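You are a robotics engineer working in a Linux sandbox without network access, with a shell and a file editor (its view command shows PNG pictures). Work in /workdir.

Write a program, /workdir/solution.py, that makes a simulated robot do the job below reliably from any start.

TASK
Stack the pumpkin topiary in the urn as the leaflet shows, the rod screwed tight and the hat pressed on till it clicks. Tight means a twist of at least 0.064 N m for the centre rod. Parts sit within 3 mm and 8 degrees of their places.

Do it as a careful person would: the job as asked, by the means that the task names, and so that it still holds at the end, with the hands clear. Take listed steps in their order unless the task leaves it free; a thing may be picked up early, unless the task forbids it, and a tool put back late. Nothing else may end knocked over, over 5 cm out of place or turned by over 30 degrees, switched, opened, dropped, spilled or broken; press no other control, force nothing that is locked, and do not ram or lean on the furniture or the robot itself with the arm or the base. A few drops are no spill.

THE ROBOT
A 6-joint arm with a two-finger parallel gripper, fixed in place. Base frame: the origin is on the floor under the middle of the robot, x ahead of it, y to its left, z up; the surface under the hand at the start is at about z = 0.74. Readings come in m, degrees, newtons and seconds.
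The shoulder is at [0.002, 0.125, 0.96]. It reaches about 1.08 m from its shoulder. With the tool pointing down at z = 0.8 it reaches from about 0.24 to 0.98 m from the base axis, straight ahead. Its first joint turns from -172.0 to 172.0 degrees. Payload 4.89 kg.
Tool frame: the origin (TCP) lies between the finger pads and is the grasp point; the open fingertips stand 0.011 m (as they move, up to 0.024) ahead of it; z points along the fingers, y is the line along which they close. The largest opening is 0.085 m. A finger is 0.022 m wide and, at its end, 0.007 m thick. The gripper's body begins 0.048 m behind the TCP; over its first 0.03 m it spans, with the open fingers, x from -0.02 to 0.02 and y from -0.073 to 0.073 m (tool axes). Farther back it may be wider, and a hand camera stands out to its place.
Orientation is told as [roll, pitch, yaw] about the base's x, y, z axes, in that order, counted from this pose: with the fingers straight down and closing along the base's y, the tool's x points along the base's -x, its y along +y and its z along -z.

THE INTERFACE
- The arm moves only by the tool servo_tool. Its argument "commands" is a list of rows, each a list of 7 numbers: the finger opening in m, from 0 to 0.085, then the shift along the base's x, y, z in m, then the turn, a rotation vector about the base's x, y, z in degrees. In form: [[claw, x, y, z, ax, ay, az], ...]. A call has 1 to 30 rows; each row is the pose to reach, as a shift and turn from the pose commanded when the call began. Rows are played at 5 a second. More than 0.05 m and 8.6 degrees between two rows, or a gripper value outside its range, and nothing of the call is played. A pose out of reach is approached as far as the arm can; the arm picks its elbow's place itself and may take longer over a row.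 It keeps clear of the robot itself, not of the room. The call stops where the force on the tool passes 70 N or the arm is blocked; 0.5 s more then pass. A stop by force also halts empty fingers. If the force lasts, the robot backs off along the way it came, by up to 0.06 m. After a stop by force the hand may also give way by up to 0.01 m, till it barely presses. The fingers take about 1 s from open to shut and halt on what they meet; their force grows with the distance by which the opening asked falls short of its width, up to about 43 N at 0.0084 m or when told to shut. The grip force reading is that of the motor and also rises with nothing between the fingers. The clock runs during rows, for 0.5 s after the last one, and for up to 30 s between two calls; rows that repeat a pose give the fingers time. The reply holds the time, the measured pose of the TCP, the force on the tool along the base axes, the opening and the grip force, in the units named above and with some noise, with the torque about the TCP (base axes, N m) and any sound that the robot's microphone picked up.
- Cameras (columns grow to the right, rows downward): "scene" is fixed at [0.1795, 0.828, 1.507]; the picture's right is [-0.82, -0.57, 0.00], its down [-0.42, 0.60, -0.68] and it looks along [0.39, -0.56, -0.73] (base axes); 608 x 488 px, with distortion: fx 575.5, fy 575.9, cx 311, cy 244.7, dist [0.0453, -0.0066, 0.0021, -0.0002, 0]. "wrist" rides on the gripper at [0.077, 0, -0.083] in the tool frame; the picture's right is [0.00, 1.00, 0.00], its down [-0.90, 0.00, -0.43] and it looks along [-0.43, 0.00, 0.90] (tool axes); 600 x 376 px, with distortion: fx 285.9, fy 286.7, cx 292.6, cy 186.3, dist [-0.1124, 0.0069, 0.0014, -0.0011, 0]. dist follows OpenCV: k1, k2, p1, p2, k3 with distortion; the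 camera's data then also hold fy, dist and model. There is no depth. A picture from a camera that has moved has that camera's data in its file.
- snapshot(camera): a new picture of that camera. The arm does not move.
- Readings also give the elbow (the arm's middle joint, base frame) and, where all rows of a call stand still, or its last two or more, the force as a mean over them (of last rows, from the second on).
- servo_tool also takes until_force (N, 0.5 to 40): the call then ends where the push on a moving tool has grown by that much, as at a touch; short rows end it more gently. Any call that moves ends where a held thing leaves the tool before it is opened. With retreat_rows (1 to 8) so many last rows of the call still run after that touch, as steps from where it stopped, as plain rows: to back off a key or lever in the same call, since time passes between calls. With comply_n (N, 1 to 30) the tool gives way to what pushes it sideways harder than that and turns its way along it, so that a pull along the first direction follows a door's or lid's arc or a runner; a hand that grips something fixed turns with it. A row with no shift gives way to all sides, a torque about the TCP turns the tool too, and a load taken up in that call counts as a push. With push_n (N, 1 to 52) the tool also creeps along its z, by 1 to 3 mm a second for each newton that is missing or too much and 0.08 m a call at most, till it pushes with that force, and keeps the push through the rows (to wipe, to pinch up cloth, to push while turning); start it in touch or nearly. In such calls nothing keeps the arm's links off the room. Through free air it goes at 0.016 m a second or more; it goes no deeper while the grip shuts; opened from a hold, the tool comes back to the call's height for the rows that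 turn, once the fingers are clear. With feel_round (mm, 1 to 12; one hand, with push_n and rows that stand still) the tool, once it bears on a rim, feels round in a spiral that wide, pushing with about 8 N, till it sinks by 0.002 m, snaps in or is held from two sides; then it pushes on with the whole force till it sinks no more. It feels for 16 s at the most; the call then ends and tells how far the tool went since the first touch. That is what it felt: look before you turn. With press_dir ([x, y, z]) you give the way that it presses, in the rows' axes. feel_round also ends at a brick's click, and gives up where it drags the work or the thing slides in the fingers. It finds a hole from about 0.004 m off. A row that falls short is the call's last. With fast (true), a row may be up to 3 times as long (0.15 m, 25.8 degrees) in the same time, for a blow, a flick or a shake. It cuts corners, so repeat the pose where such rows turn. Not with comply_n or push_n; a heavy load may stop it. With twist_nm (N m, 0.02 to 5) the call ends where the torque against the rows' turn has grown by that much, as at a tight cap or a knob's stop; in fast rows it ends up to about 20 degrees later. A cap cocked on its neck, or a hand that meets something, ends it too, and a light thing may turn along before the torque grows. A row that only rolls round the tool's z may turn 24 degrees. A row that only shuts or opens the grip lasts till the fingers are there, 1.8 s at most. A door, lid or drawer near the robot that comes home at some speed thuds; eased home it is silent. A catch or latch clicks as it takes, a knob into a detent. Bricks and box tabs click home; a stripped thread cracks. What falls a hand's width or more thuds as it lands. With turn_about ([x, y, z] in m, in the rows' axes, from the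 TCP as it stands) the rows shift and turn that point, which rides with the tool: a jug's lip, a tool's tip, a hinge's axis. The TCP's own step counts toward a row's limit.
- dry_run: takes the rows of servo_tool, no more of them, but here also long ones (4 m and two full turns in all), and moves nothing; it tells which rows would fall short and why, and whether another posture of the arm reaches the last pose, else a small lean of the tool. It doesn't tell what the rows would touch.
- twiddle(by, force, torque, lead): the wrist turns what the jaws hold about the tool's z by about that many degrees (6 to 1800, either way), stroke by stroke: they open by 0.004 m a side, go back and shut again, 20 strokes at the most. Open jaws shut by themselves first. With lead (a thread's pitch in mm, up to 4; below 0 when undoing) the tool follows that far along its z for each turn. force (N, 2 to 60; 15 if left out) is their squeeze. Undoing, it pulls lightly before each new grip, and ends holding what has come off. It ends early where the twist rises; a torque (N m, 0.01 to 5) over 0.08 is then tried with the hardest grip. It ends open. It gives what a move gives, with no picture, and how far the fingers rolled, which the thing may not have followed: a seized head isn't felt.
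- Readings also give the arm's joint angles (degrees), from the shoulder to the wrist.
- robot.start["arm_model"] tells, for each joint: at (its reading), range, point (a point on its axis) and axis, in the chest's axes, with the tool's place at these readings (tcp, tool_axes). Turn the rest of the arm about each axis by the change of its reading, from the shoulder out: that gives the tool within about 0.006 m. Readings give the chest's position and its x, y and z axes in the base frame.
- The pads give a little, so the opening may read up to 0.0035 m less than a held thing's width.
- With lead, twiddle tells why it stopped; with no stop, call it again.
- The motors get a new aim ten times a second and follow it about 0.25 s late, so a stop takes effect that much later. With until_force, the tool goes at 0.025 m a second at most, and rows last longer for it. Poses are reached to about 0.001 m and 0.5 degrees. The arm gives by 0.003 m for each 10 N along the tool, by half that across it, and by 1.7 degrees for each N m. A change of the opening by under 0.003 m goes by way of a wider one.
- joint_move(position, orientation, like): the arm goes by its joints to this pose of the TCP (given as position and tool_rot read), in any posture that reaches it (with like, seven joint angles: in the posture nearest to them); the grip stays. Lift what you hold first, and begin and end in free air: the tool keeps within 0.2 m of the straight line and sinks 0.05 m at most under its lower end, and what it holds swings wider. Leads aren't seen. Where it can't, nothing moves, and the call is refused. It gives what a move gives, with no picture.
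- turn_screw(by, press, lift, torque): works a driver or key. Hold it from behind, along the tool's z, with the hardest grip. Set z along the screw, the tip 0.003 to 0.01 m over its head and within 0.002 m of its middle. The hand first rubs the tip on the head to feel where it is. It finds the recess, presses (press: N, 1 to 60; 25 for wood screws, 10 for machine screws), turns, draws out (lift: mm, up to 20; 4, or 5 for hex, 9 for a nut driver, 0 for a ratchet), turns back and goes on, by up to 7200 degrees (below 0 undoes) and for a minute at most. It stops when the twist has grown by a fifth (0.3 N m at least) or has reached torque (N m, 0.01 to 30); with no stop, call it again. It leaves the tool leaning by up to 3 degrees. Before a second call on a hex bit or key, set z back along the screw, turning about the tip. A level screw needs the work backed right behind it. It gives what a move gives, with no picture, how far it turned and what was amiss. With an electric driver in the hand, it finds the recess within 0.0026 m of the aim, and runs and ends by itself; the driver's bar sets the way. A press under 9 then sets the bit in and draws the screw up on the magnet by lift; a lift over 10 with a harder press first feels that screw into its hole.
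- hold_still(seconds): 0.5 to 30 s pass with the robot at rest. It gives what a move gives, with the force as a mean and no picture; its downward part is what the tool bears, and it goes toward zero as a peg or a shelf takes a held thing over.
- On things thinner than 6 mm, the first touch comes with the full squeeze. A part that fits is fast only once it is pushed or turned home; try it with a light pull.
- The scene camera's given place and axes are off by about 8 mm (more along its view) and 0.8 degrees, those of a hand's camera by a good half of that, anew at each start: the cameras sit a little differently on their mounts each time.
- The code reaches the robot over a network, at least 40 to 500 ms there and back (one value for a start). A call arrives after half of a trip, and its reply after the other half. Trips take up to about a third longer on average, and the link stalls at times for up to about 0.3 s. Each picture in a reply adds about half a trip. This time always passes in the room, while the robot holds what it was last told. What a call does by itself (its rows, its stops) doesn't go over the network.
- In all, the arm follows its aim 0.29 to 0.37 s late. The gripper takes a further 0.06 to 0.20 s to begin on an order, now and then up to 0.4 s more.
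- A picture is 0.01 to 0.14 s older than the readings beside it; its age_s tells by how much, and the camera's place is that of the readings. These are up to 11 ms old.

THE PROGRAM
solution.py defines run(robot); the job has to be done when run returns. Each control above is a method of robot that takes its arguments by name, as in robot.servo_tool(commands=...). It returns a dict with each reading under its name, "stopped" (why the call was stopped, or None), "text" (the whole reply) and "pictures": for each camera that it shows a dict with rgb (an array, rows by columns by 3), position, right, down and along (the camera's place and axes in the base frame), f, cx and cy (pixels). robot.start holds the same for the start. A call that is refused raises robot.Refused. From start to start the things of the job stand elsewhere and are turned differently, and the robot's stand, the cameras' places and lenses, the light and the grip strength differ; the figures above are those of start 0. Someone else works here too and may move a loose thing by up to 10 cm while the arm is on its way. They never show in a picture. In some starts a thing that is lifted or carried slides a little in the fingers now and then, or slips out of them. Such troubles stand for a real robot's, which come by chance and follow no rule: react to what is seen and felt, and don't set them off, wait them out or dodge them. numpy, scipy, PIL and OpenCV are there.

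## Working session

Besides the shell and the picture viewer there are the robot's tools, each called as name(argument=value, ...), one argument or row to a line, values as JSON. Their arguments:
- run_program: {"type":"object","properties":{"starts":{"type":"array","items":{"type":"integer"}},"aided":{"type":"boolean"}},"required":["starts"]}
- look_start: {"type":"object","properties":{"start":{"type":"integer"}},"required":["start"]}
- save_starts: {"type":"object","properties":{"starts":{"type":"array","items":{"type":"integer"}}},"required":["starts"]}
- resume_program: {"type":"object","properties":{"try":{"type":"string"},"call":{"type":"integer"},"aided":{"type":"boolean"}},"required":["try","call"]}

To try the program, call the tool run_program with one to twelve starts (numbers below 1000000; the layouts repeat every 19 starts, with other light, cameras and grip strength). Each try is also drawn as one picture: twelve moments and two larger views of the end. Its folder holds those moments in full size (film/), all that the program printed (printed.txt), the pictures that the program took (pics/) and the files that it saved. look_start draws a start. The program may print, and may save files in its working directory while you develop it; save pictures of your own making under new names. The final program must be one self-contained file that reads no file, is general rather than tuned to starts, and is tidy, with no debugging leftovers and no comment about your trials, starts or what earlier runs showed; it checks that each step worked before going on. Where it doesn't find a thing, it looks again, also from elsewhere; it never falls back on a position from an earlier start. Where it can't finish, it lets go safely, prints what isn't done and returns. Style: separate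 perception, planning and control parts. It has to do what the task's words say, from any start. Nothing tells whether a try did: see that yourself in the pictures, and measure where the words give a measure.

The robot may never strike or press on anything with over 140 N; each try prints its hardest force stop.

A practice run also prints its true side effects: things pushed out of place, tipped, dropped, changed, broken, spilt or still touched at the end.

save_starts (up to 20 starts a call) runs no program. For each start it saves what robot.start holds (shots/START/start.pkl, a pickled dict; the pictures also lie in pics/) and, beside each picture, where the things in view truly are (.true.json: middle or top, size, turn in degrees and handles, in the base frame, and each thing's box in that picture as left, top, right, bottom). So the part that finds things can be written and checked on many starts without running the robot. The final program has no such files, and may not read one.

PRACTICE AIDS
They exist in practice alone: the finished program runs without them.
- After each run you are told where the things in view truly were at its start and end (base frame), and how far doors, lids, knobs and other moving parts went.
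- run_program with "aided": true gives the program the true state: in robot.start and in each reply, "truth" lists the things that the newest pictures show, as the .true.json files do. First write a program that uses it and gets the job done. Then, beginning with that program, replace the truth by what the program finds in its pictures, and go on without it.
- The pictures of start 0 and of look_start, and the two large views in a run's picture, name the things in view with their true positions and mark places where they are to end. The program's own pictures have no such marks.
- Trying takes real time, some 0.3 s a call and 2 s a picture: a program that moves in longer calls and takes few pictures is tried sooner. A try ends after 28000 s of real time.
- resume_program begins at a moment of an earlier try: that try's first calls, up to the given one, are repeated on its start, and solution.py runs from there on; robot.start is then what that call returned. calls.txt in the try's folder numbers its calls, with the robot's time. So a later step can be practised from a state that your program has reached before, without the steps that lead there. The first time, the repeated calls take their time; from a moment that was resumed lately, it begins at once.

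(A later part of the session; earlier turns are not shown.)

```bash
cd /workdir && cat src/10_common.py src/20_perception.py
```

```text
"""Build the pumpkin topiary: rod, pumpkins and leaf collars in turn, then the hat.

Parts of this file:
  1. the kit, the hand and some geometry
  2. perception: what the pictures show
  3. planning: reach, clearance, grasps and paths
  4. control: moving and feeling
  5. the job, step by step
"""
import re
from dataclasses import dataclass, field, replace
from functools import cached_property, lru_cache

import cv2
import numpy as np
from scipy import ndimage, optimize
from scipy.sparse import csgraph
from scipy.spatial.transform import Rotation

# =============================================================================
# 1. The kit, the hand and some geometry (m, degrees, N)
# =============================================================================


@dataclass(frozen=True)
class Kind:
    """A kind of thing on the table."""
    name: str
    colour: str
    radius: float
    height: float
    grip: float = 0.0    # width between the pads when it is held


ROD = Kind("centre rod", "wood", 0.006, 0.136, 0.012)
LARGE = Kind("orange pumpkin", "orange", 0.0290, 0.040, 0.056)
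MEDIUM = Kind("white pumpkin", "grey", 0.0253, 0.035, 0.0486)
SMALL = Kind("purple pumpkin", "purple", 0.0211, 0.030, 0.0407)
COLLAR = Kind("leaf collar", "leaf", 0.0239, 0.009, 0.0435)
HAT = Kind("witch hat", "black", 0.028, 0.056, 0.032)
MOSS = Kind("moss in the urn", "moss", 0.0474, 0.0)
PLINTH = Kind("plinth of the urn", "grey", 0.053, 0.0)
TRAY = Kind("tray", "grey", 0.135, 0.0)
LEAFLET = Kind("leaflet", "grey", 0.21, 0.0)

PUMPKINS = (LARGE, MEDIUM, SMALL)
STACK = (LARGE, COLLAR, MEDIUM, COLLAR, SMALL)      # from the moss upward, as on the leaflet
KIT = (ROD, *STACK, HAT)
LOBE = 45.0                                         # pumpkins and collars have eight lobes
BORE_RADIUS, HAT_SOCKET = 0.0069, 0.012

NOMINAL_TABLE = 0.74
URN_RADIUS, MOSS_HEIGHT = 0.055, 0.070
STUD_HEIGHT, THREAD_LENGTH = 0.012, 0.006
PLINTH_HEIGHT = 0.018
TRAY_SIZE, TRAY_CORNER, TRAY_FLOOR, TRAY_RIM = (0.17, 0.21), 0.014, 0.004, 0.012
PEG_RADIUS, PEG_FOOT, PEG_TOP = 0.012, 0.006, 0.024  # the rod waits on a peg on one of the trays
LEAFLET_LEAN, LEAFLET_HEIGHT = 30.0, 0.265
CLOTH_TIERS = ((0.01, 0.03), (0.025, 0.07), (0.04, 0.115))   # a heap's height, so far in from its edge
THREAD_PITCH_MM = 1.0

FULL_OPEN, PAD_WIDTH = 0.085, 0.022
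CAMERA_IN_TOOL = np.array([0.077, 0.0, -0.083])
CAMERA_PITCH = 25.5      # with this lean of the tool the hand camera looks straight down
THREADING_LEAN = 27.0    # with this lean the rod passes between the palm and the camera
HOVER = 0.05             # the last look at a part is taken this high over the grasp
UP = np.array([0.0, 0.0, 1.0])
TOOL_DOWN = np.diag([-1.0, 1.0, -1.0])


class Trouble(Exception):
    """A step did not work; the message says what was seen or felt."""


def rotation(vector_deg):
    return Rotation.from_rotvec(vector_deg, degrees=True).as_matrix()


def rotation_vector(matrix):
    return Rotation.from_matrix(matrix).as_rotvec(degrees=True)


def turn_between(a, b):
    """The least turn that takes the unit vector a to b."""
    cross = np.cross(a, b)
    return rotation(unit(cross) * np.degrees(np.arctan2(np.linalg.norm(cross), a @ b)))


def angle_between(a, b):
    return float(np.degrees(np.arccos(np.clip(a @ b, -1, 1))))


def square_grid(steps):
    """Level shifts, rows along y and columns along x."""
    return np.stack([*np.meshgrid(steps, steps), np.zeros((len(steps),) * 2)], -1)


def heading(angle):
    angle = np.radians(angle)
    return np.stack([np.cos(angle), np.sin(angle), np.zeros_like(angle)], -1)


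def azimuth(vector):
    return float(np.degrees(np.arctan2(vector[1], vector[0])))


def wrap(angle, period=360.0):
    return (angle + period / 2) % period - period / 2


def unit(vector):
    return vector / np.maximum(np.linalg.norm(vector, axis=-1, keepdims=True), 1e-12)


def apart(a, b):
    """Distance between two places seen from above."""
    return float(np.hypot(a[0] - b[0], a[1] - b[1]))


def at_height(point, z):
    return np.array([point[0], point[1], z])


@dataclass(frozen=True, eq=False)
class Thing:
    """A thing and its place; its own z is its axis, its own x points between two lobes."""
    kind: Kind
    centre: np.ndarray
    frame: np.ndarray = field(default_factory=lambda: np.eye(3))

    @property
    def axis(self):
        return self.frame[:, 2]

    @property
    def yaw(self):
        return azimuth(self.frame[:, 0])

    @property
    def tilt(self):
        return angle_between(self.axis, UP)

    @property
    def foot(self):
        return self.centre - self.axis * self.kind.height / 2

    @property
    def top(self):
        return self.centre + self.axis * self.kind.height / 2

    def moved(self, shift, turn=np.zeros(3)):
        return Thing(self.kind, self.centre + shift, rotation(turn) @ self.frame)

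    def to_own(self, place):
        return (place - self.centre) @ self.frame

    def to_base(self, own):
        return self.centre + own @ self.frame.T


@dataclass(frozen=True, eq=False)
class Pose:
    """A pose of the tool: its body leans toward the heading `yaw`, with the camera on top."""
    point: np.ndarray
    yaw: float
    lean: float = 0.0
    roll: float = 0.0

    @cached_property
    def axes(self):
        angles = [self.roll, self.lean, self.yaw]
        return Rotation.from_euler("xyz", angles, degrees=True).as_matrix() @ TOOL_DOWN

    def shifted(self, shift):
        return replace(self, point=self.point + shift)

    def raised(self, rise):
        return self.shifted(rise * UP)

    def turned(self, turn, pivot):
        """The pose after a turn, given as a matrix, about a place."""
        roll, lean, yaw = Rotation.from_matrix(turn @ self.axes @ TOOL_DOWN).as_euler("xyz", degrees=True)
        return Pose(pivot + turn @ (self.point - pivot), self.yaw + wrap(yaw - self.yaw), lean, roll)

    def toward(self, other, share):
        def mix(a, b):
            return a + share * (b - a)
        return Pose(mix(self.point, other.point), mix(self.yaw, other.yaw),
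                    mix(self.lean, other.lean), mix(self.roll, other.roll))

    def steps_to(self, other, shift, turn):
        """Poses along the straight way to `other`, no farther apart than shift and turn."""
        angle = np.hypot(other.yaw - self.yaw, np.hypot(other.lean - self.lean, other.roll - self.roll))
        count = int(np.ceil(max(np.linalg.norm(other.point - self.point) / shift, angle / turn, 1.0)))
        return [self.toward(other, (k + 1) / count) for k in range(count)]

    def with_tool_point_at(self, in_tool, place):
        """The same attitude, moved so that a point that rides with the tool is at `place`."""
        return replace(self, point=place - self.axes @ in_tool)

    def to_tool(self, place):
        return (place - self.point) @ self.axes

    def to_base(self, in_tool):
        return self.point + in_tool @ self.axes.T

    def holding(self, thing):
        """The thing in the tool's frame."""
        return Thing(thing.kind, self.to_tool(thing.centre), self.axes.T @ thing.frame)

    def carrying(self, held):
        """A held thing in the base frame."""
        return Thing(held.kind, self.to_base(held.centre), self.axes @ held.frame)

    def placed(self, spheres):
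        return np.c_[self.to_base(spheres[:, :3]), spheres[:, 3]]


@dataclass
class Scene:
    """What is known of the work place."""
    table: float = NOMINAL_TABLE
    moss: np.ndarray = None                      # middle of the moss in the urn
    urn_yaw: float = 0.0
    leaflet: Thing = None                        # middle of its lower edge; its x points into it
    trays: list = field(default_factory=list)
    cloth_distance: callable = None              # how far places are from the heaps of cloth
    peg: np.ndarray = None
    loose: list = field(default_factory=list)
    mounted: int = 0                             # how many parts of the kit are in their places

    @property
    def wanted(self):
        return KIT[self.mounted:]

    def place(self, index):
        """A part of the kit as it sits in the finished topiary."""
        kind = KIT[index]
        foot = ROD.height - HAT_SOCKET if kind is HAT else sum(below.height for below in KIT[1:index])
        return Thing(kind, self.moss + (foot + kind.height / 2) * UP, rotation(self.urn_yaw * UP))

    def lies_flat(self, part):
        return part.tilt < 4.0 and part.foot[2] < self.support(part.centre) + 0.0025

    def support(self, place):
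        """Height of the surface that a part at this place stands on."""
        return self.table + TRAY_FLOOR * any(tray_distance(tray, place) < 0 for tray in self.trays)


def box_distance(own, half_size, corner):
    """Signed distance from the edge of a rectangle with round corners, seen from above; below zero inside."""
    over = np.abs(own[..., :2]) - half_size + corner
    return np.linalg.norm(np.maximum(over, 0), axis=-1) + np.minimum(over.max(-1), 0) - corner


def tray_distance(tray, places):
    return box_distance(tray.to_own(places), np.array(TRAY_SIZE) / 2, TRAY_CORNER)


def fingertip_reach(opening):
    """How far the fingertips stand ahead of the TCP; they swing on links as they close."""
    link = 0.0571
    return 0.011 + link * (np.sqrt(1 - ((opening / 2 - 0.005) / link) ** 2) - 0.754)


def finger_spheres(opening):
    """Small spheres (x, y, z, radius) over the two fingers, in the tool frame."""
    half, tip = opening / 2, fingertip_reach(opening)
    outline = [(0.001, 0.001), (0.006, 0.001), (0.012, 0.007), (0.012, 0.016), (0.012, 0.026)]
    return np.array([(x, side * (half + out), tip - back, 0.001) for side in (-1, 1)
                     for x in (-0.010, -0.005, 0.0, 0.005, 0.010) for out, back in outline])


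def hand_spheres(opening):
    """Spheres over the linkage, the body and the camera, in the tool frame."""
    half, tip = opening / 2, fingertip_reach(opening)
    spheres = [(0, 0, z, 0.044) for z in (-0.125, -0.15, -0.18)]
    spheres += [(0.082, 0, -0.101, 0.023), (0.05, 0, -0.115, 0.010)]
    for side in (-1, 1):
        links = np.linspace((0, side * (half + 0.021), tip - 0.046), (0, side * 0.060, -0.076), 4)
        spheres += [(*place, 0.015) for place in links]
        spheres += [(0, side * (half + 0.006), tip - 0.040, 0.015), (0, side * 0.010, -0.066, 0.019),
                    (0, side * 0.030, -0.085, 0.020)]
        spheres += [(-0.044, side * 0.012, z, 0.017) for z in (-0.092, -0.110)]
    return np.array(spheres)


def finger_hulls(opening):
    """Corners of convex bodies round each finger and its links, in the tool frame."""
    half, tip = opening / 2, fingertip_reach(opening)
    finger = [(half, tip), (half + 0.008, tip), (half + 0.013, tip - 0.006), (half + 0.013, tip - 0.04), (half, tip - 0.04)]
    links = [(half + 0.001, tip - 0.036), (half + 0.022, tip - 0.036), (0.072, -0.066), (0.3 * half + 0.002, -0.07)]
    return [np.array([(x, side * y, z) for y, z in outline for x in (-depth, depth)])
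            for side in (-1, 1) for outline, depth in ((finger, 0.0115), (links, 0.016))]


# =============================================================================
# 2. Perception
# =============================================================================

# Colours as log(red / green) and log(blue / green), once the table's wood has set the white balance.
WOOD_TINT = (0.22, -0.33)
TINTS = {"wood": [WOOD_TINT, (0.27, -0.45), (0.16, -0.2)], "grey": [(0.01, -0.02)], "moss": [(-0.16, -0.41)],
         "leaf": [(-0.31, -0.85)], "orange": [(0.70, -1.2), (0.6, -0.65)], "purple": [(0.6, 1.0), (0.3, 0.55)]}
TONE_AXES = np.array([[1 / 3, 1 / 3, 1 / 3], [1, -1, 0], [0, -1, 1]], np.float32)
DARK_LEVEL = 8.0
HAT_PROFILE = [(0.0277, 0.0), (0.0277, 0.0036), (0.016, 0.005), (0.0135, 0.017), (0.0005, 0.056)]
ROD_PROFILE = [(0.0055, 0.0), (0.0059, 0.004), (0.0059, 0.133), (0.004, 0.136)]


class View:
    """A picture with the place of its camera; `mount` corrects that place in the camera's axes."""

    def __init__(self, picture, mount=np.zeros(6), hulls=()):
        self.rgb = cv2.GaussianBlur(np.asarray(picture["rgb"], np.float32), (0, 0), 0.6)
        self.focal = np.array([picture["f"], picture.get("fy", picture["f"])], float)
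        self.middle = np.array([picture["cx"], picture["cy"]], float)
        self.lens = np.array(picture.get("dist", np.zeros(5)), float)
        self.given_position = np.array(picture["position"], float)
        self.given_axes = Rotation.from_matrix([picture["right"], picture["down"], picture["along"]]).as_matrix()
        self.hulls = hulls
        self.correct(mount)

    def correct(self, mount):
        self.mount = mount
        self.position = self.given_position + mount[:3] @ self.given_axes
        self.axes = rotation(mount[3:]) @ self.given_axes
        vars(self).pop("clear", None)

    def project(self, points):
        local = (points - self.position) @ self.axes.T
        depth = np.maximum(local[..., 2], 1e-3)
        x, y = np.clip(local[..., 0] / depth, -1.8, 1.8), np.clip(local[..., 1] / depth, -1.8, 1.8)
        k1, k2, p1, p2, k3 = self.lens
        r2 = x * x + y * y
        radial = 1 + r2 * (k1 + r2 * (k2 + r2 * k3))
        bent = [x * radial + 2 * p1 * x * y + p2 * (r2 + 2 * x * x),
                y * radial + 2 * p2 * x * y + p1 * (r2 + 2 * y * y)]
        return np.stack(bent, -1) * self.focal + self.middle

    def line_pixels(self, points, tangents):
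        """Where points on lines are in the picture, and the lines' normals there."""
        pixels = self.project(points)
        along = unit(self.project(points + 1e-4 * tangents) - pixels)
        return pixels, np.stack([along[..., 1], -along[..., 0]], -1)

    def aim(self, z):
        """The place at height z in the middle of the picture."""
        return self.position + self.axes[2] * (z - self.position[2]) / min(self.axes[2][2], -0.1)

    @cached_property
    def clear(self):
        """1 where the picture is not covered by the robot's own fingers."""
        mask = np.pad(np.ones(np.subtract(self.rgb.shape[:2], 4), np.uint8), 2)
        for corners in self.hulls:
            cv2.fillConvexPoly(mask, cv2.convexHull(self.project(corners).round().astype(np.int32)), 0)
        return mask.astype(np.float32)

    @cached_property
    def tone(self):
        """Brightness and two tints on a log scale, with the wood at its usual values."""
        tone = np.log(self.rgb + DARK_LEVEL) @ TONE_AXES.T
        some = tone[::3, ::3].reshape(-1, 3)
        wood = some[(some[:, 0] > 4.2) & (np.abs(some[:, 1:] - WOOD_TINT) < (0.19, 0.2)).all(1)]
        usual = np.median(wood, 0) if len(wood) > 200 else np.array([5.0, *WOOD_TINT])
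        return (tone - usual + (0.0, *WOOD_TINT)).astype(np.float32)

    @cached_property
    def colours(self):
        """For each colour's name, 1 where the picture has that colour."""
        tint = self.tone[..., 1:]
        miss = np.array([np.min([np.linalg.norm(tint - np.float32(each), axis=-1) for each in tints], 0)
                         for tints in TINTS.values()])
        masks = {name: miss.argmin(0) == k for k, name in enumerate(TINTS)}
        masks["black"] = self.tone[..., 0] < -0.7 - 1.5 * np.linalg.norm(tint - (0.08, -0.05), axis=-1)
        return {name: mask.astype(np.float32) for name, mask in masks.items()}

    @cached_property
    def slopes(self):
        """How the tone changes along the columns and along the rows."""
        tone = cv2.GaussianBlur(self.tone * np.float32([1.0, 2.0, 2.0]), (0, 0), 0.8)
        return [cv2.Sobel(tone, cv2.CV_32F, dx, 1 - dx, scale=1 / 4) for dx in (1, 0)]


def sample(image, pixels, method=cv2.INTER_LINEAR):
    """Values of an image at an array of pixels; zero outside it."""
    flat = pixels.reshape(-1, 2).astype(np.float32)
    rows = np.resize(flat, (-(-len(flat) // 512), 512, 2))
    values = cv2.remap(image, rows, None, method).reshape((-1,) + image.shape[2:])
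    return values[:len(flat)].reshape(pixels.shape[:-1] + image.shape[2:])


# ---- What the things look like ----------------------------------------------


@lru_cache(maxsize=None)
def surface(kind):
    """Points on a part's surface, in its own frame."""
    angles = np.arange(0, 360, LOBE / 16 if kind in PUMPKINS else 1.25)[:, None]
    if kind in PUMPKINS:
        latitude = np.radians(np.linspace(-88, 88, 37))
        girth = np.cos(latitude) ** 0.75
        groove = 0.17 * (1 - np.abs(np.sin(np.radians(4 * angles))) ** 0.37)
        radii = kind.radius * (0.3 + 0.7 * girth) * (1 - groove * girth ** 0.67)
        heights = kind.height / 2 * np.sin(latitude)
    elif kind is COLLAR:
        radii = np.interp(np.abs(wrap(angles, LOBE)), [0, 7.5, 15, 22.5], [0.0176, 0.0211, 0.0232, kind.radius])
        heights = np.array([-0.003, kind.height / 2])
    else:
        profile = np.array(HAT_PROFILE if kind is HAT else ROD_PROFILE)
        if kind is HAT:
            profile = np.vstack([profile[:-2], np.linspace(profile[-2], profile[-1], 24)])
        radii, heights = profile[:, 0], profile[:, 1] - kind.height / 2
    return (heading(angles) * radii[..., None] + heights[:, None] * UP).reshape(-1, 3)


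def outline(kind, eye, count=96):
    """Evenly spaced points and tangents on a part's outline as an eye sees it, in its own frame."""
    points = surface(kind)
    middle = -0.016 * UP if kind is HAT else np.zeros(3)
    along = unit(middle - eye)
    plane = turn_between(UP, -along)[:, :2]
    flat = (points - eye) @ plane / ((points - eye) @ along)[:, None]
    if kind is ROD:
        order = cv2.convexHull(flat.astype(np.float32), returnPoints=False)[:, 0]
    else:
        sector = (np.arctan2(flat[:, 1], flat[:, 0]) / (2 * np.pi) % 1 * count).astype(int)
        order = np.lexsort((np.hypot(*flat.T), sector))
        order = order[np.append(np.diff(sector[order]) != 0, True)]
    order = np.append(order, order[0])
    length = np.append(0, np.cumsum(np.linalg.norm(np.diff(flat[order], axis=0), axis=1)))
    even = np.linspace(0, length[-1], count, endpoint=False)
    chosen = np.stack([np.interp(even, length, column) for column in points[order].T], -1)
    flat = (chosen - eye) @ plane / ((chosen - eye) @ along)[:, None]
    return chosen, unit(np.roll(flat, -1, 0) - np.roll(flat, 1, 0)) @ plane.T


def circle(radius, z, count, facing=None, least=0.0):
    """Points and tangents of a level circle; with `facing`, only its side toward that direction."""
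    angles = np.arange(count) * 360 / count
    if facing is not None:
        angles = angles[heading(angles) @ facing > least]
    return radius * heading(angles) + z * UP, heading(angles + 90)


def segment(a, b, count):
    return np.linspace(a, b, count), np.tile(unit(np.subtract(b, a)), (count, 1))


def bore_rims(kind, eye):
    """The near rim of a part's bore, and as much of the far rim as shows through it."""
    near, far = np.sign(eye[2]) * (kind.height / 2 - 0.001 * (kind is not COLLAR)) * np.array([1, -1])
    points, tangents = circle(BORE_RADIUS, far, 28)
    crossing = points + (eye - points) * (near - far) / (eye[2] - far)
    shown = np.hypot(crossing[:, 0], crossing[:, 1]) < BORE_RADIUS - 0.0008
    return [circle(BORE_RADIUS, near, 28), (points[shown], tangents[shown])]


def lines_of(thing, view):
    """Points and tangents, in the thing's own frame, of the lines that it shows in a view."""
    kind, eye = thing.kind, thing.to_own(view.position)
    if kind is MOSS:
        lines = [circle(kind.radius, 0.0, 180)]
    elif kind in (TRAY, PLINTH):
        x, y = np.array(TRAY_SIZE) / 2 if kind is TRAY else (kind.radius, kind.radius)
        corner = TRAY_CORNER if kind is TRAY else 0.002
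        lines = [segment((side * x, corner - y, 0), (side * x, y - corner, 0), 30) for side in (-1, 1)]
        lines += [segment((corner - x, side * y, 0), (x - corner, side * y, 0), 30) for side in (-1, 1)]
    elif kind is LEAFLET:
        slope = 0.08 * np.array([np.tan(np.radians(LEAFLET_LEAN)), 0, 1])
        left, right = np.array([0, kind.radius, 0]), np.array([0, -kind.radius, 0])
        lines = [segment(left, right, 60), segment(left, left + slope, 10), segment(right, right + slope, 10)]
    else:
        lines = [outline(kind, eye)]
        if kind is HAT:
            lines += [circle(radius, z - kind.height / 2, 40, unit(eye), least)
                      for (radius, z), least in zip(HAT_PROFILE[2:4], (-0.1, -0.25))]
        elif kind in STACK and abs(unit(eye)[2]) > 0.5:
            lines += bore_rims(kind, eye)
    return np.vstack([points for points, _ in lines]), np.vstack([tangents for _, tangents in lines])


# ---- Measuring a thing by its edges -----------------------------------------


def nearest_edges(view, pixels, normals, reach, brightness_counts):
    """Along each normal, how far off the clearest edge is (in pixels) and how far it can be trusted."""
    offsets = np.arange(-reach - 1, reach + 1.01, 0.25)
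    colours = sample(view.rgb, pixels[:, None] + normals[:, None] * offsets[:, None], cv2.INTER_CUBIC)
    tone = colours / (colours.mean(1, keepdims=True) + DARK_LEVEL) @ TONE_AXES.T * (brightness_counts, 2.0, 2.0)
    step = np.linalg.norm(tone[:, 8:] - tone[:, :-8], axis=-1)
    offsets = offsets[4:-4]
    peaks = (step >= np.roll(step, 1, 1)) & (step > np.roll(step, -1, 1))
    peaks[:, [0, -1]] = False
    best = np.argmax(peaks * step * np.exp(-0.7 * (offsets / reach) ** 2), 1)
    strength = (peaks * step)[np.arange(len(best)), best]
    return offsets[best], np.clip((strength - 0.03) / 0.12, 0, 1)


@dataclass
class Measurement:
    thing: Thing
    support: float       # share of the visible lines that the pictures confirm
    visible: float       # share of the lines that are in the pictures


def measure(thing, views, shift_spread, turn_spread=0.0, mount_spread=0.0, reaches=(4, 2.5, 1.5)):
    """Fit a thing's lines to the edges in the views. The spreads tell how far off its place, its
    attitude and the camera's mount may be; a corrected mount is left in the views."""
    spread = np.concatenate([np.broadcast_to(shift_spread, 3), np.broadcast_to(turn_spread, 3),
                             np.broadcast_to(mount_spread, 6)])
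    free, mount = np.flatnonzero(spread), views[0].mount
    brightness_counts = 1.0 if thing.kind in KIT else 0.0

    def posed(values):
        change = np.zeros(12)
        change[free] = values * spread[free]
        if spread[6:].any():
            for view in views:
                view.correct(mount + change[6:])
        return thing.moved(change[:3], change[3:6])

    def misses(values):
        now = posed(values)
        return np.concatenate([np.sum((view.project(now.to_base(own)) - found) * normals, 1)
                               for view, own, found, normals, _ in pairs])

    def residuals(values):
        miss = misses(values)
        softened = np.sign(miss) * np.sqrt(np.log1p((3 * miss / reach) ** 2))
        return np.append(0.7 * softened * np.sqrt(trust), values)

    values = np.zeros(len(free))
    for reach in reaches:
        now, pairs, total = posed(values), [], 0
        for view in views:
            own, tangents = lines_of(now, view)
            pixels, normals = view.line_pixels(now.to_base(own), tangents @ now.frame.T)
            shown = sample(view.clear, pixels) > 0.99
            total += len(own)
            if shown.sum() > 4:
                offsets, trust = nearest_edges(view, pixels[shown], normals[shown], reach, brightness_counts)
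                found = pixels[shown] + normals[shown] * offsets[:, None]
                pairs.append((view, own[shown], found, normals[shown], trust))
        if not pairs:
            return Measurement(thing, 0.0, 0.0)
        trust = np.concatenate([pair[-1] for pair in pairs])
        values = optimize.least_squares(residuals, values, max_nfev=10, ftol=1e-4).x
    pixel = min(np.linalg.norm(view.position - thing.centre) / view.focal[0] for view in views)
    support = np.mean((np.abs(misses(values)) < np.clip(0.00075 / pixel, 0.8, 1.4)) * np.minimum(1, 2 * trust))
    return Measurement(posed(values), float(support), len(trust) / total)


def edge_agreement(view, pixels, normals):
    """From 0 to 1: how clearly an edge runs through each pixel, square to its normal."""
    dx, dy = (sample(slope, pixels) for slope in view.slopes)
    x, y = normals[..., :1], normals[..., 1:]
    across, along = np.linalg.norm(dx * x + dy * y, axis=-1), np.linalg.norm(dx * y - dy * x, axis=-1)
    excess = np.maximum(across - along, 0)
    return excess / (excess + 0.06 + 0.5 * along) * sample(view.clear, pixels)


def best_match(thing, views, reach, turns=(0.0,)):
    """The thing, shifted on its level by up to `reach` and turned about its axis, to suit the views best."""
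    scales = [(view.project(thing.centre + 1e-3 * np.eye(3)[:2]) - view.project(thing.centre)) / 1e-3 for view in views]
    shifts = square_grid(np.arange(-reach, reach + 1e-6, 1.2 / np.abs(scales).max())).reshape(-1, 3)
    rated = []
    for turn in turns:
        turned, score = thing.moved(0.0, turn * thing.axis), 0.0
        for view in views:
            own, tangents = (array[::2] for array in lines_of(turned, view))
            normals = view.line_pixels(turned.to_base(own), tangents @ turned.frame.T)[1]
            score += edge_agreement(view, view.project(turned.to_base(own) + shifts[:, None]), normals).mean(1)
        rated.append((score.max(), turned.moved(shifts[score.argmax()])))
    return max(rated, key=lambda pair: pair[0])[1]
```

```bash
cd /workdir && cat src/21_finding.py
```

```text
# ---- Finding things on the table --------------------------------------------

FINGER_MARGIN_PX = 15
LOBE_TURNS = np.arange(-LOBE / 2, LOBE / 2, LOBE / 6)
MOUNT_SPREAD = (0.004, 0.004, 0.008, 0.5, 0.5, 0.5)     # how far off the hand camera may sit


class TopView:
    """Pictures laid out as a map of a square piece of one level."""

    def __init__(self, views, middle, reach, cell):
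        self.views, self.cell = views, cell
        self.places = middle + square_grid(np.arange(-reach, reach, cell))
        self.pixels = [view.project(self.places) for view in views]
        self.clear = [sample(cv2.erode(view.clear, np.ones((FINGER_MARGIN_PX,) * 2)), pixels)
                      for view, pixels in zip(views, self.pixels)]

    def kernel_places(self, reach):
        return square_grid(self.cell * np.arange(-int(reach / self.cell), int(reach / self.cell) + 1))

    @cached_property
    def seen(self):
        return np.sum(self.clear, 0)

    def total(self, colour):
        """In how many of the views each place has this colour."""
        return np.sum([sample(view.colours[colour], pixels) * clear
                       for view, pixels, clear in zip(self.views, self.pixels, self.clear)], 0)

    def mean(self, total, kernel):
        """Mean under a kernel round each place; it fades where little of the kernel was seen."""
        kernel = (kernel / kernel.sum()).astype(np.float32)
        return smear(total, kernel) / np.maximum(smear(self.seen, kernel), 0.7)

    def colour_between(self, colour, inner, outer):
        radii = np.linalg.norm(self.kernel_places(outer), axis=-1)
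        return self.mean(self.total(colour), (radii >= inner) & (radii <= outer))

    def roundness(self, radius):
        """How well a circle of this radius round each place follows edges."""
        around = self.kernel_places(radius + 0.006)
        ring = np.exp(-0.5 * ((np.linalg.norm(around, axis=-1) - radius) / 0.0015) ** 2)
        twice = 2 * np.arctan2(around[..., 1], around[..., 0])
        ring /= ring.sum()
        total = 0.0
        for view, pixels, clear in zip(self.views, self.pixels, self.clear):
            tone = sample(view.tone, pixels) * np.float32([1.0, 2.0, 2.0])
            dx, dy = (cv2.Sobel(tone, cv2.CV_32F, k, 1 - k, scale=1 / 4) for k in (1, 0))
            weight = cv2.erode(clear, np.ones((3, 3))) / ((dx * dx + dy * dy).sum(-1) + 0.1 ** 2)
            total += smear((dx * dx - dy * dy).sum(-1) * weight, ring * np.cos(twice))
            total += smear((2 * dx * dy).sum(-1) * weight, ring * np.sin(twice))
        return total / np.maximum(smear(self.seen, ring), 0.8)

    def peaks(self, score, spacing, least):
        """(score, place) of the local maxima, the best first."""
        size = 2 * int(spacing / self.cell) + 1
        found = np.argwhere((score == ndimage.maximum_filter(score, size)) & (score > least))
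        return sorted(((float(score[r, c]), self.places[r, c]) for r, c in found), key=lambda peak: -peak[0])


def smear(image, kernel):
    return cv2.filter2D(image.astype(np.float32), -1, kernel.astype(np.float32), borderType=cv2.BORDER_CONSTANT)


def find_moss(views, near, reach=0.6):
    """The green disc in the urn, on the level of `near`, or None. A stack may hide its middle."""
    top = TopView(views, near, reach, 0.003)
    score = top.colour_between("moss", 0.031, 0.043) - top.colour_between("moss", 0.054, 0.066)
    peaks = top.peaks(cv2.GaussianBlur(score, (0, 0), 1.0), 0.05, 0.55)
    return Thing(MOSS, peaks[0][1]) if peaks else None


def best_template(top, kind, inside, outside, yaws, allowed):
    """Where a template is most grey inside and least so outside: (score, thing)."""
    around, grey, rated = top.kernel_places(kind.radius + 0.04), top.total("grey"), []
    for yaw in yaws:
        own = around @ rotation(yaw * UP)
        score = (top.mean(grey, inside(own)) + top.mean(top.seen - grey, outside(own)) - 1) * allowed(top.places, yaw)
        place = np.unravel_index(score.argmax(), score.shape)
        rated.append((score[place], Thing(kind, top.places[place], rotation(yaw * UP))))
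    return max(rated, key=lambda pair: pair[0])


def find_leaflet(views, scene):
    """The lower edge of the leaflet, which stands behind the urn and faces it."""
    def paper(own):
        return (own[..., 0] > 0.002) & (own[..., 0] < 0.035) & (np.abs(own[..., 1]) < LEAFLET.radius - 0.01)

    def table(own):
        return (np.abs(own[..., 0] + 0.012) < 0.01) & (np.abs(own[..., 1]) < LEAFLET.radius) | \
               (np.abs(own[..., 0]) < 0.02) & (np.abs(np.abs(own[..., 1]) - LEAFLET.radius - 0.025) < 0.012)

    def behind_urn(places, yaw):
        return (np.abs((places - scene.moss) @ heading(yaw) - 0.23) < 0.17) & \
               (np.abs((places - scene.moss) @ heading(yaw + 90)) < 0.2)

    top = TopView(views, at_height(scene.moss, scene.table), 0.62, 0.005)
    score, leaflet = best_template(top, LEAFLET, paper, table, azimuth(scene.moss) + np.arange(-90, 91, 3), behind_urn)
    return leaflet if score > 0.5 else None


def behind_leaflet(scene, places):
    if scene.leaflet is None:
        return np.zeros(places.shape[:-1], bool)
    own = scene.leaflet.to_own(places)
    return (own[..., 0] > -0.005) & (np.abs(own[..., 1]) < LEAFLET.radius + 0.4 * own[..., 0])


def open_table(scene, places):
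    """Whether places are where a loose part can be: not in the urn, and not behind the leaflet."""
    beside_urn = np.linalg.norm((places - scene.moss)[..., :2], axis=-1) > URN_RADIUS + 0.005
    return beside_urn & ~behind_leaflet(scene, places)


def find_trays(views, scene):
    def band(low, high):
        return lambda own: np.abs(tray_distance(Thing(TRAY, np.zeros(3)), own) - (low + high) / 2) < (high - low) / 2

    top = TopView(views, at_height(scene.moss, scene.table + TRAY_RIM), 0.5, 0.004)
    free, trays = ~behind_leaflet(scene, top.places), []
    for _ in range(2):
        score, tray = best_template(top, TRAY, band(-0.025, -0.002), band(0.002, 0.016), np.arange(0, 180, 3),
                                    lambda places, yaw: free)
        if score > 0.5:
            trays.append(tray)
            free = free & (tray_distance(tray, top.places) > 0.07)
    return trays


def find_cloth(views, overviews, scene):
    """Heaps of cloth are patches of orange or purple that are much larger than any pumpkin. Returns
    a function that tells how far places are from them, seen from above and below zero inside; or None."""
    top, wide = (TopView(some, at_height(scene.moss, scene.table + 0.015), 0.7, 0.005) for some in (views, overviews))
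    heaps, fringe = np.zeros(top.seen.shape, bool), 0.012
    for colour in ("orange", "purple"):
        votes = top.total(colour) + 0.9 * np.minimum(wide.total(colour), 1)
        cloth = (votes > 0.5 * (top.seen + 0.9 * np.minimum(wide.seen, 1))) & ~behind_leaflet(scene, top.places)
        cloth = ndimage.binary_fill_holes(ndimage.binary_closing(cloth, iterations=2))
        depth = ndimage.distance_transform_edt(cloth) * top.cell
        heaps |= ndimage.binary_propagation(depth > 0.04, mask=depth > fringe)
    if not heaps.any():
        return None
    distance = (ndimage.distance_transform_edt(~heaps) - ndimage.distance_transform_edt(heaps)) * top.cell - fringe
    nearness, corner, cell = np.float32(1 - distance), top.places[0, 0], top.cell
    return lambda places: 1 - sample(nearness, (places - corner)[..., :2] / cell)


def part_candidates(kind, views, scene, near, reach):
    """(score, part) for each place round `near` that has the roundness and colour of a standing part."""
    level, radius = {ROD: (PEG_FOOT, PEG_RADIUS), HAT: (0.005, HAT.radius)}.get(
        kind, (kind.height / 2 + 0.003, kind.radius - 0.0013))
    top = TopView(views, at_height(near, scene.table + level), reach, 0.002)

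    def inside(*colours):
        return sum(top.colour_between(colour, 0.0, 0.8 * radius) for colour in colours)

    colour = top.colour_between(kind.colour, 0.4 * radius, 0.8 * radius)
    if kind is HAT:                 # its brim may shine grey, but its band stays orange
        band = inside("orange")
        colour = (1.5 * colour + 4 * np.minimum(band, 0.1)) * (band < 0.6) * (inside("purple", "leaf") < 0.3)
    elif kind is MEDIUM:            # in shadow it takes on the colour of the table
        colour = (1 + colour) / 2 * (1 - 2 * inside("orange", "purple", "leaf", "moss", "black"))
    elif kind is ROD:               # what shows from above is the round foot of its peg, without a brim
        brimless = ndimage.maximum_filter(top.roundness(HAT.radius), 9) < 0.6
        colour *= 2 * top.colour_between("grey", 1.2 * radius, 2 * radius) * brimless
    else:
        colour -= top.colour_between(kind.colour, 1.35 * radius, 1.7 * radius)
    score = top.roundness(radius) * np.clip(colour, 0, 1) * open_table(scene, top.places)
    return [(value, standing(kind, place, scene)) for value, place in top.peaks(score, 0.02, 0.25)]


def standing(kind, place, scene):
    foot = scene.table + PEG_FOOT if kind is ROD else scene.support(place)
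    return Thing(kind, at_height(place, foot + kind.height / 2))


def in_sight(thing, view):
    """How much of the thing's lines is in the picture and not behind the fingers."""
    own = lines_of(thing, view)[0]
    return float(sample(view.clear, view.project(thing.to_base(own))).mean())


def confirm(part, views, reach):
    """Measure an upright part that is within `reach` of its place, in the two views that show it best."""
    def worth(view):
        return in_sight(part, view) ** 3 / np.linalg.norm(view.position - part.centre)

    shown = sorted((view for view in views if in_sight(part, view) > 0.55), key=worth)[-2:]
    if not shown:
        return Measurement(part, 0.0, 0.0)
    lobed = part.kind in STACK
    part = best_match(part, shown, reach, LOBE_TURNS if lobed else (0.0,))
    return measure(part, shown, (0.003, 0.003, 0.0), (0.0, 0.0, 6.0 * lobed))


def find_parts(kind, views, scene, near, reach):
    """(sureness, part) for the parts of this kind that stand round `near`, the surest first."""
    rated = []
    for score, part in part_candidates(kind, views, scene, near, reach)[:6]:
        found = confirm(part, views, 0.005)
        if score * found.support > 0.23 and found.support > 0.45:
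            rated.append((score * found.support, found.thing))
    return sorted(rated, key=lambda pair: -pair[0])


def update_parts(scene, views, near, reach):
    """Bring the list of loose parts up to date; returns those that the views show."""
    def is_new(part):
        return all(apart(part.centre, other.centre) > 0.02 for other in seen)

    def may_be_there(part):
        return max(in_sight(part, view) for view in views) < 0.8 or confirm(part, views, 0.003).support > 0.45

    rated = [pair for kind in dict.fromkeys(scene.wanted)
             for pair in find_parts(kind, views, scene, near, reach)[:scene.wanted.count(kind)]]
    seen = []
    for _, part in sorted(rated, key=lambda pair: -pair[0]):
        if is_new(part):
            seen.append(part)
    scene.loose = [part for part in scene.loose if is_new(part) and may_be_there(part)] + seen
    return seen


def find_leaf_patches(views, scene):
    """Places on the table that have the colour of a collar, however it lies; the clearest first."""
    top = TopView(views, at_height(scene.moss, scene.table + TRAY_RIM), 0.6, 0.003)
    score = cv2.GaussianBlur(top.colour_between("leaf", 0.0, COLLAR.radius), (0, 0), 2.0)
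    return [place for _, place in top.peaks(score * open_table(scene, top.places), 0.03, 0.1)]


def patch_near(view, colour, place):
    """The pixels of the patch of this colour that is nearest to a place, or None."""
    labels = ndimage.label(ndimage.binary_opening(view.colours[colour], iterations=2))[0]
    rows, columns = np.nonzero(labels)
    if not len(rows):
        return None
    pixels, labels = np.c_[columns, rows], labels[rows, columns]
    return pixels[labels == labels[np.linalg.norm(pixels - view.project(place), axis=1).argmin()]]


def measure_fallen_collar(near, views):
    """A collar in any attitude, fitted first to the extent of its patch in each view, then to its edges."""
    directions, corners = heading(np.arange(0, 360, 15.0))[:, :2].T, surface(COLLAR).reshape(-1, 2, 3)[::6].reshape(-1, 3)
    patches = [(view, patch_near(view, COLLAR.colour, near)) for view in views]
    extents = [(view, (patch @ directions).max(0)) for view, patch in patches if patch is not None]
    if len(extents) < 2:
        return Measurement(Thing(COLLAR, near), 0.0, 0.0)

    def posed(values):
        return Thing(COLLAR, near + 0.02 * values[:3], rotation(45 * values[3:]))

    def misses(values):
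        points = posed(values).to_base(corners)
        return np.concatenate([(view.project(points) @ directions).max(0) - extent for view, extent in extents])

    fits = [optimize.least_squares(misses, np.append(np.zeros(3), heading(way)), loss="cauchy", f_scale=2.0, max_nfev=40)
            for way in np.arange(0, 360, 45.0)]
    collar = best_match(posed(min(fits, key=lambda fit: fit.cost).x), views, 0.0, LOBE_TURNS)
    if collar.axis[2] < 0:
        collar = collar.moved(0.0, 180 * collar.frame[:, 0])
    return measure(collar, views, 0.002, 5.0)


def update_furnishings(scene, views, overviews):
    """Find the leaflet, the trays and the cloths in the hand camera's views and the scene camera's."""
    leaflet = find_leaflet(views + overviews[-1:], scene)
    if leaflet is not None:
        scene.leaflet = measure(leaflet, views, (0.006, 0.006, 0.0), (0.0, 0.0, 2.0), reaches=(6, 3, 1.5)).thing
    scene.trays = [measure(tray, views, (0.005, 0.005, 0.0), (0.0, 0.0, 2.0), reaches=(5, 2.5, 1.5)).thing
                   for tray in find_trays(views, scene)]
    scene.cloth_distance = find_cloth(views, overviews, scene)


def calibrate(views, moss, height_spread):
    """Correct the hand camera's mount, so that all views agree on the disc of moss; measures that disc.
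    A rough fit to the middles of the green patches comes before the fine one to their edges."""
    moss_spread = (0.01, 0.01, height_spread)
    discs = [(view, find_moss([view], moss, 0.1)) for view in views]
    middles = [(view, view.project(disc.centre)) for view, disc in discs if disc is not None]

    def posed(values):
        for view in views:
            view.correct(values[3:] * MOUNT_SPREAD)
        return moss + values[:3] * moss_spread

    def residuals(values):
        centre = posed(values)
        return np.append([(view.project(centre) - pixel) / 2 for view, pixel in middles], values)

    rough = Thing(MOSS, posed(optimize.least_squares(residuals, np.zeros(9), loss="soft_l1").x))
    return measure(rough, views, moss_spread, mount_spread=MOUNT_SPREAD, reaches=(8, 5, 3, 2, 1.5))


def measure_urn_yaw(scene, views):
    plinth = Thing(PLINTH, at_height(scene.moss, scene.table + PLINTH_HEIGHT))
    plinth = best_match(plinth, views, 0.0, np.arange(0, 90, 2.0))
    return measure(plinth, views, 0.0, (0.0, 0.0, 3.0)).thing.yaw


def measure_moss(view, expected):
    """The middle of the moss, on the level where it is expected, or None."""
    for guess in (Thing(MOSS, expected), find_moss([view], expected, 0.2)):
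        if guess is not None:
            found = measure(guess, [view], (0.004, 0.004, 0.0), reaches=(6, 3, 1.5))
            if found.support * found.visible > 0.42:
                return found.thing.centre
    return None


def measure_held(part, view):
    """A held part that may have slid or turned in the fingers."""
    if part.kind is ROD:
        return measure(part, [view], 0.003, (1.5, 1.5, 0.0), reaches=(8, 4, 2.5, 1.5))
    lobed = part.kind in STACK
    part = best_match(part, [view], 0.008, LOBE_TURNS if lobed else (0.0,))
    return measure(part, [view], 0.003, (4.0, 4.0, 6.0 * lobed), reaches=(5, 3, 2, 1.5))


def revised_hold(expected, seen):
    """A held part stays where the fingers took it, unless the picture clearly shows that it slid or tipped."""
    shift, tipped = seen.foot - expected.foot, angle_between(seen.axis, expected.axis)
    if np.hypot(*shift[:2]) > 0.002 or abs(shift[2]) > 0.0035 or tipped > (5.0 if seen.kind is COLLAR else 2.5):
        return seen
    return replace(expected, frame=turn_between(seen.axis, expected.axis) @ seen.frame)


def rod_is_down(view, scene):
    """Whether the rod stands on the urn's axis with its foot on the moss."""
    rod = scene.place(0)
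    seen = measure(rod, [view], (0.0003, 0.0003, 0.004), reaches=(6, 3, 1.5))
    return seen.support > 0.6 and seen.thing.centre[2] < rod.centre[2] + 0.0025


def shows_on_stack(view, scene):
    """Whether the next part of the kit is in its place, where its colour covers that of the part below."""
    part = scene.place(scene.mounted)
    below = KIT[scene.mounted - 1] if scene.mounted > 1 else MOSS
    ring = np.vstack([circle(radius, 0.0, 36)[0] for radius in (0.011, 0.013, 0.015)])
    pixels = view.project(ring + (part.foot + 0.008 * UP if part.kind is HAT else part.top))
    own, beneath = (sample(view.colours[kind.colour], pixels).mean() for kind in (part.kind, below))
    return own > beneath + 0.1


class Eyes:
    """Takes pictures, and keeps the correction for the hand camera's mount."""

    def __init__(self, robot, hand):
        self.robot, self.hand = robot, hand
        self.mount = np.zeros(6)

    def hand_view(self):
        hulls = [self.hand.pose.to_base(corners) for corners in finger_hulls(self.hand.width)]
        return View(self.robot.snapshot(camera="wrist")["pictures"]["wrist"], self.mount, hulls)

    def overview(self):
        return View(self.robot.snapshot(camera="scene")["pictures"]["scene"])
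```

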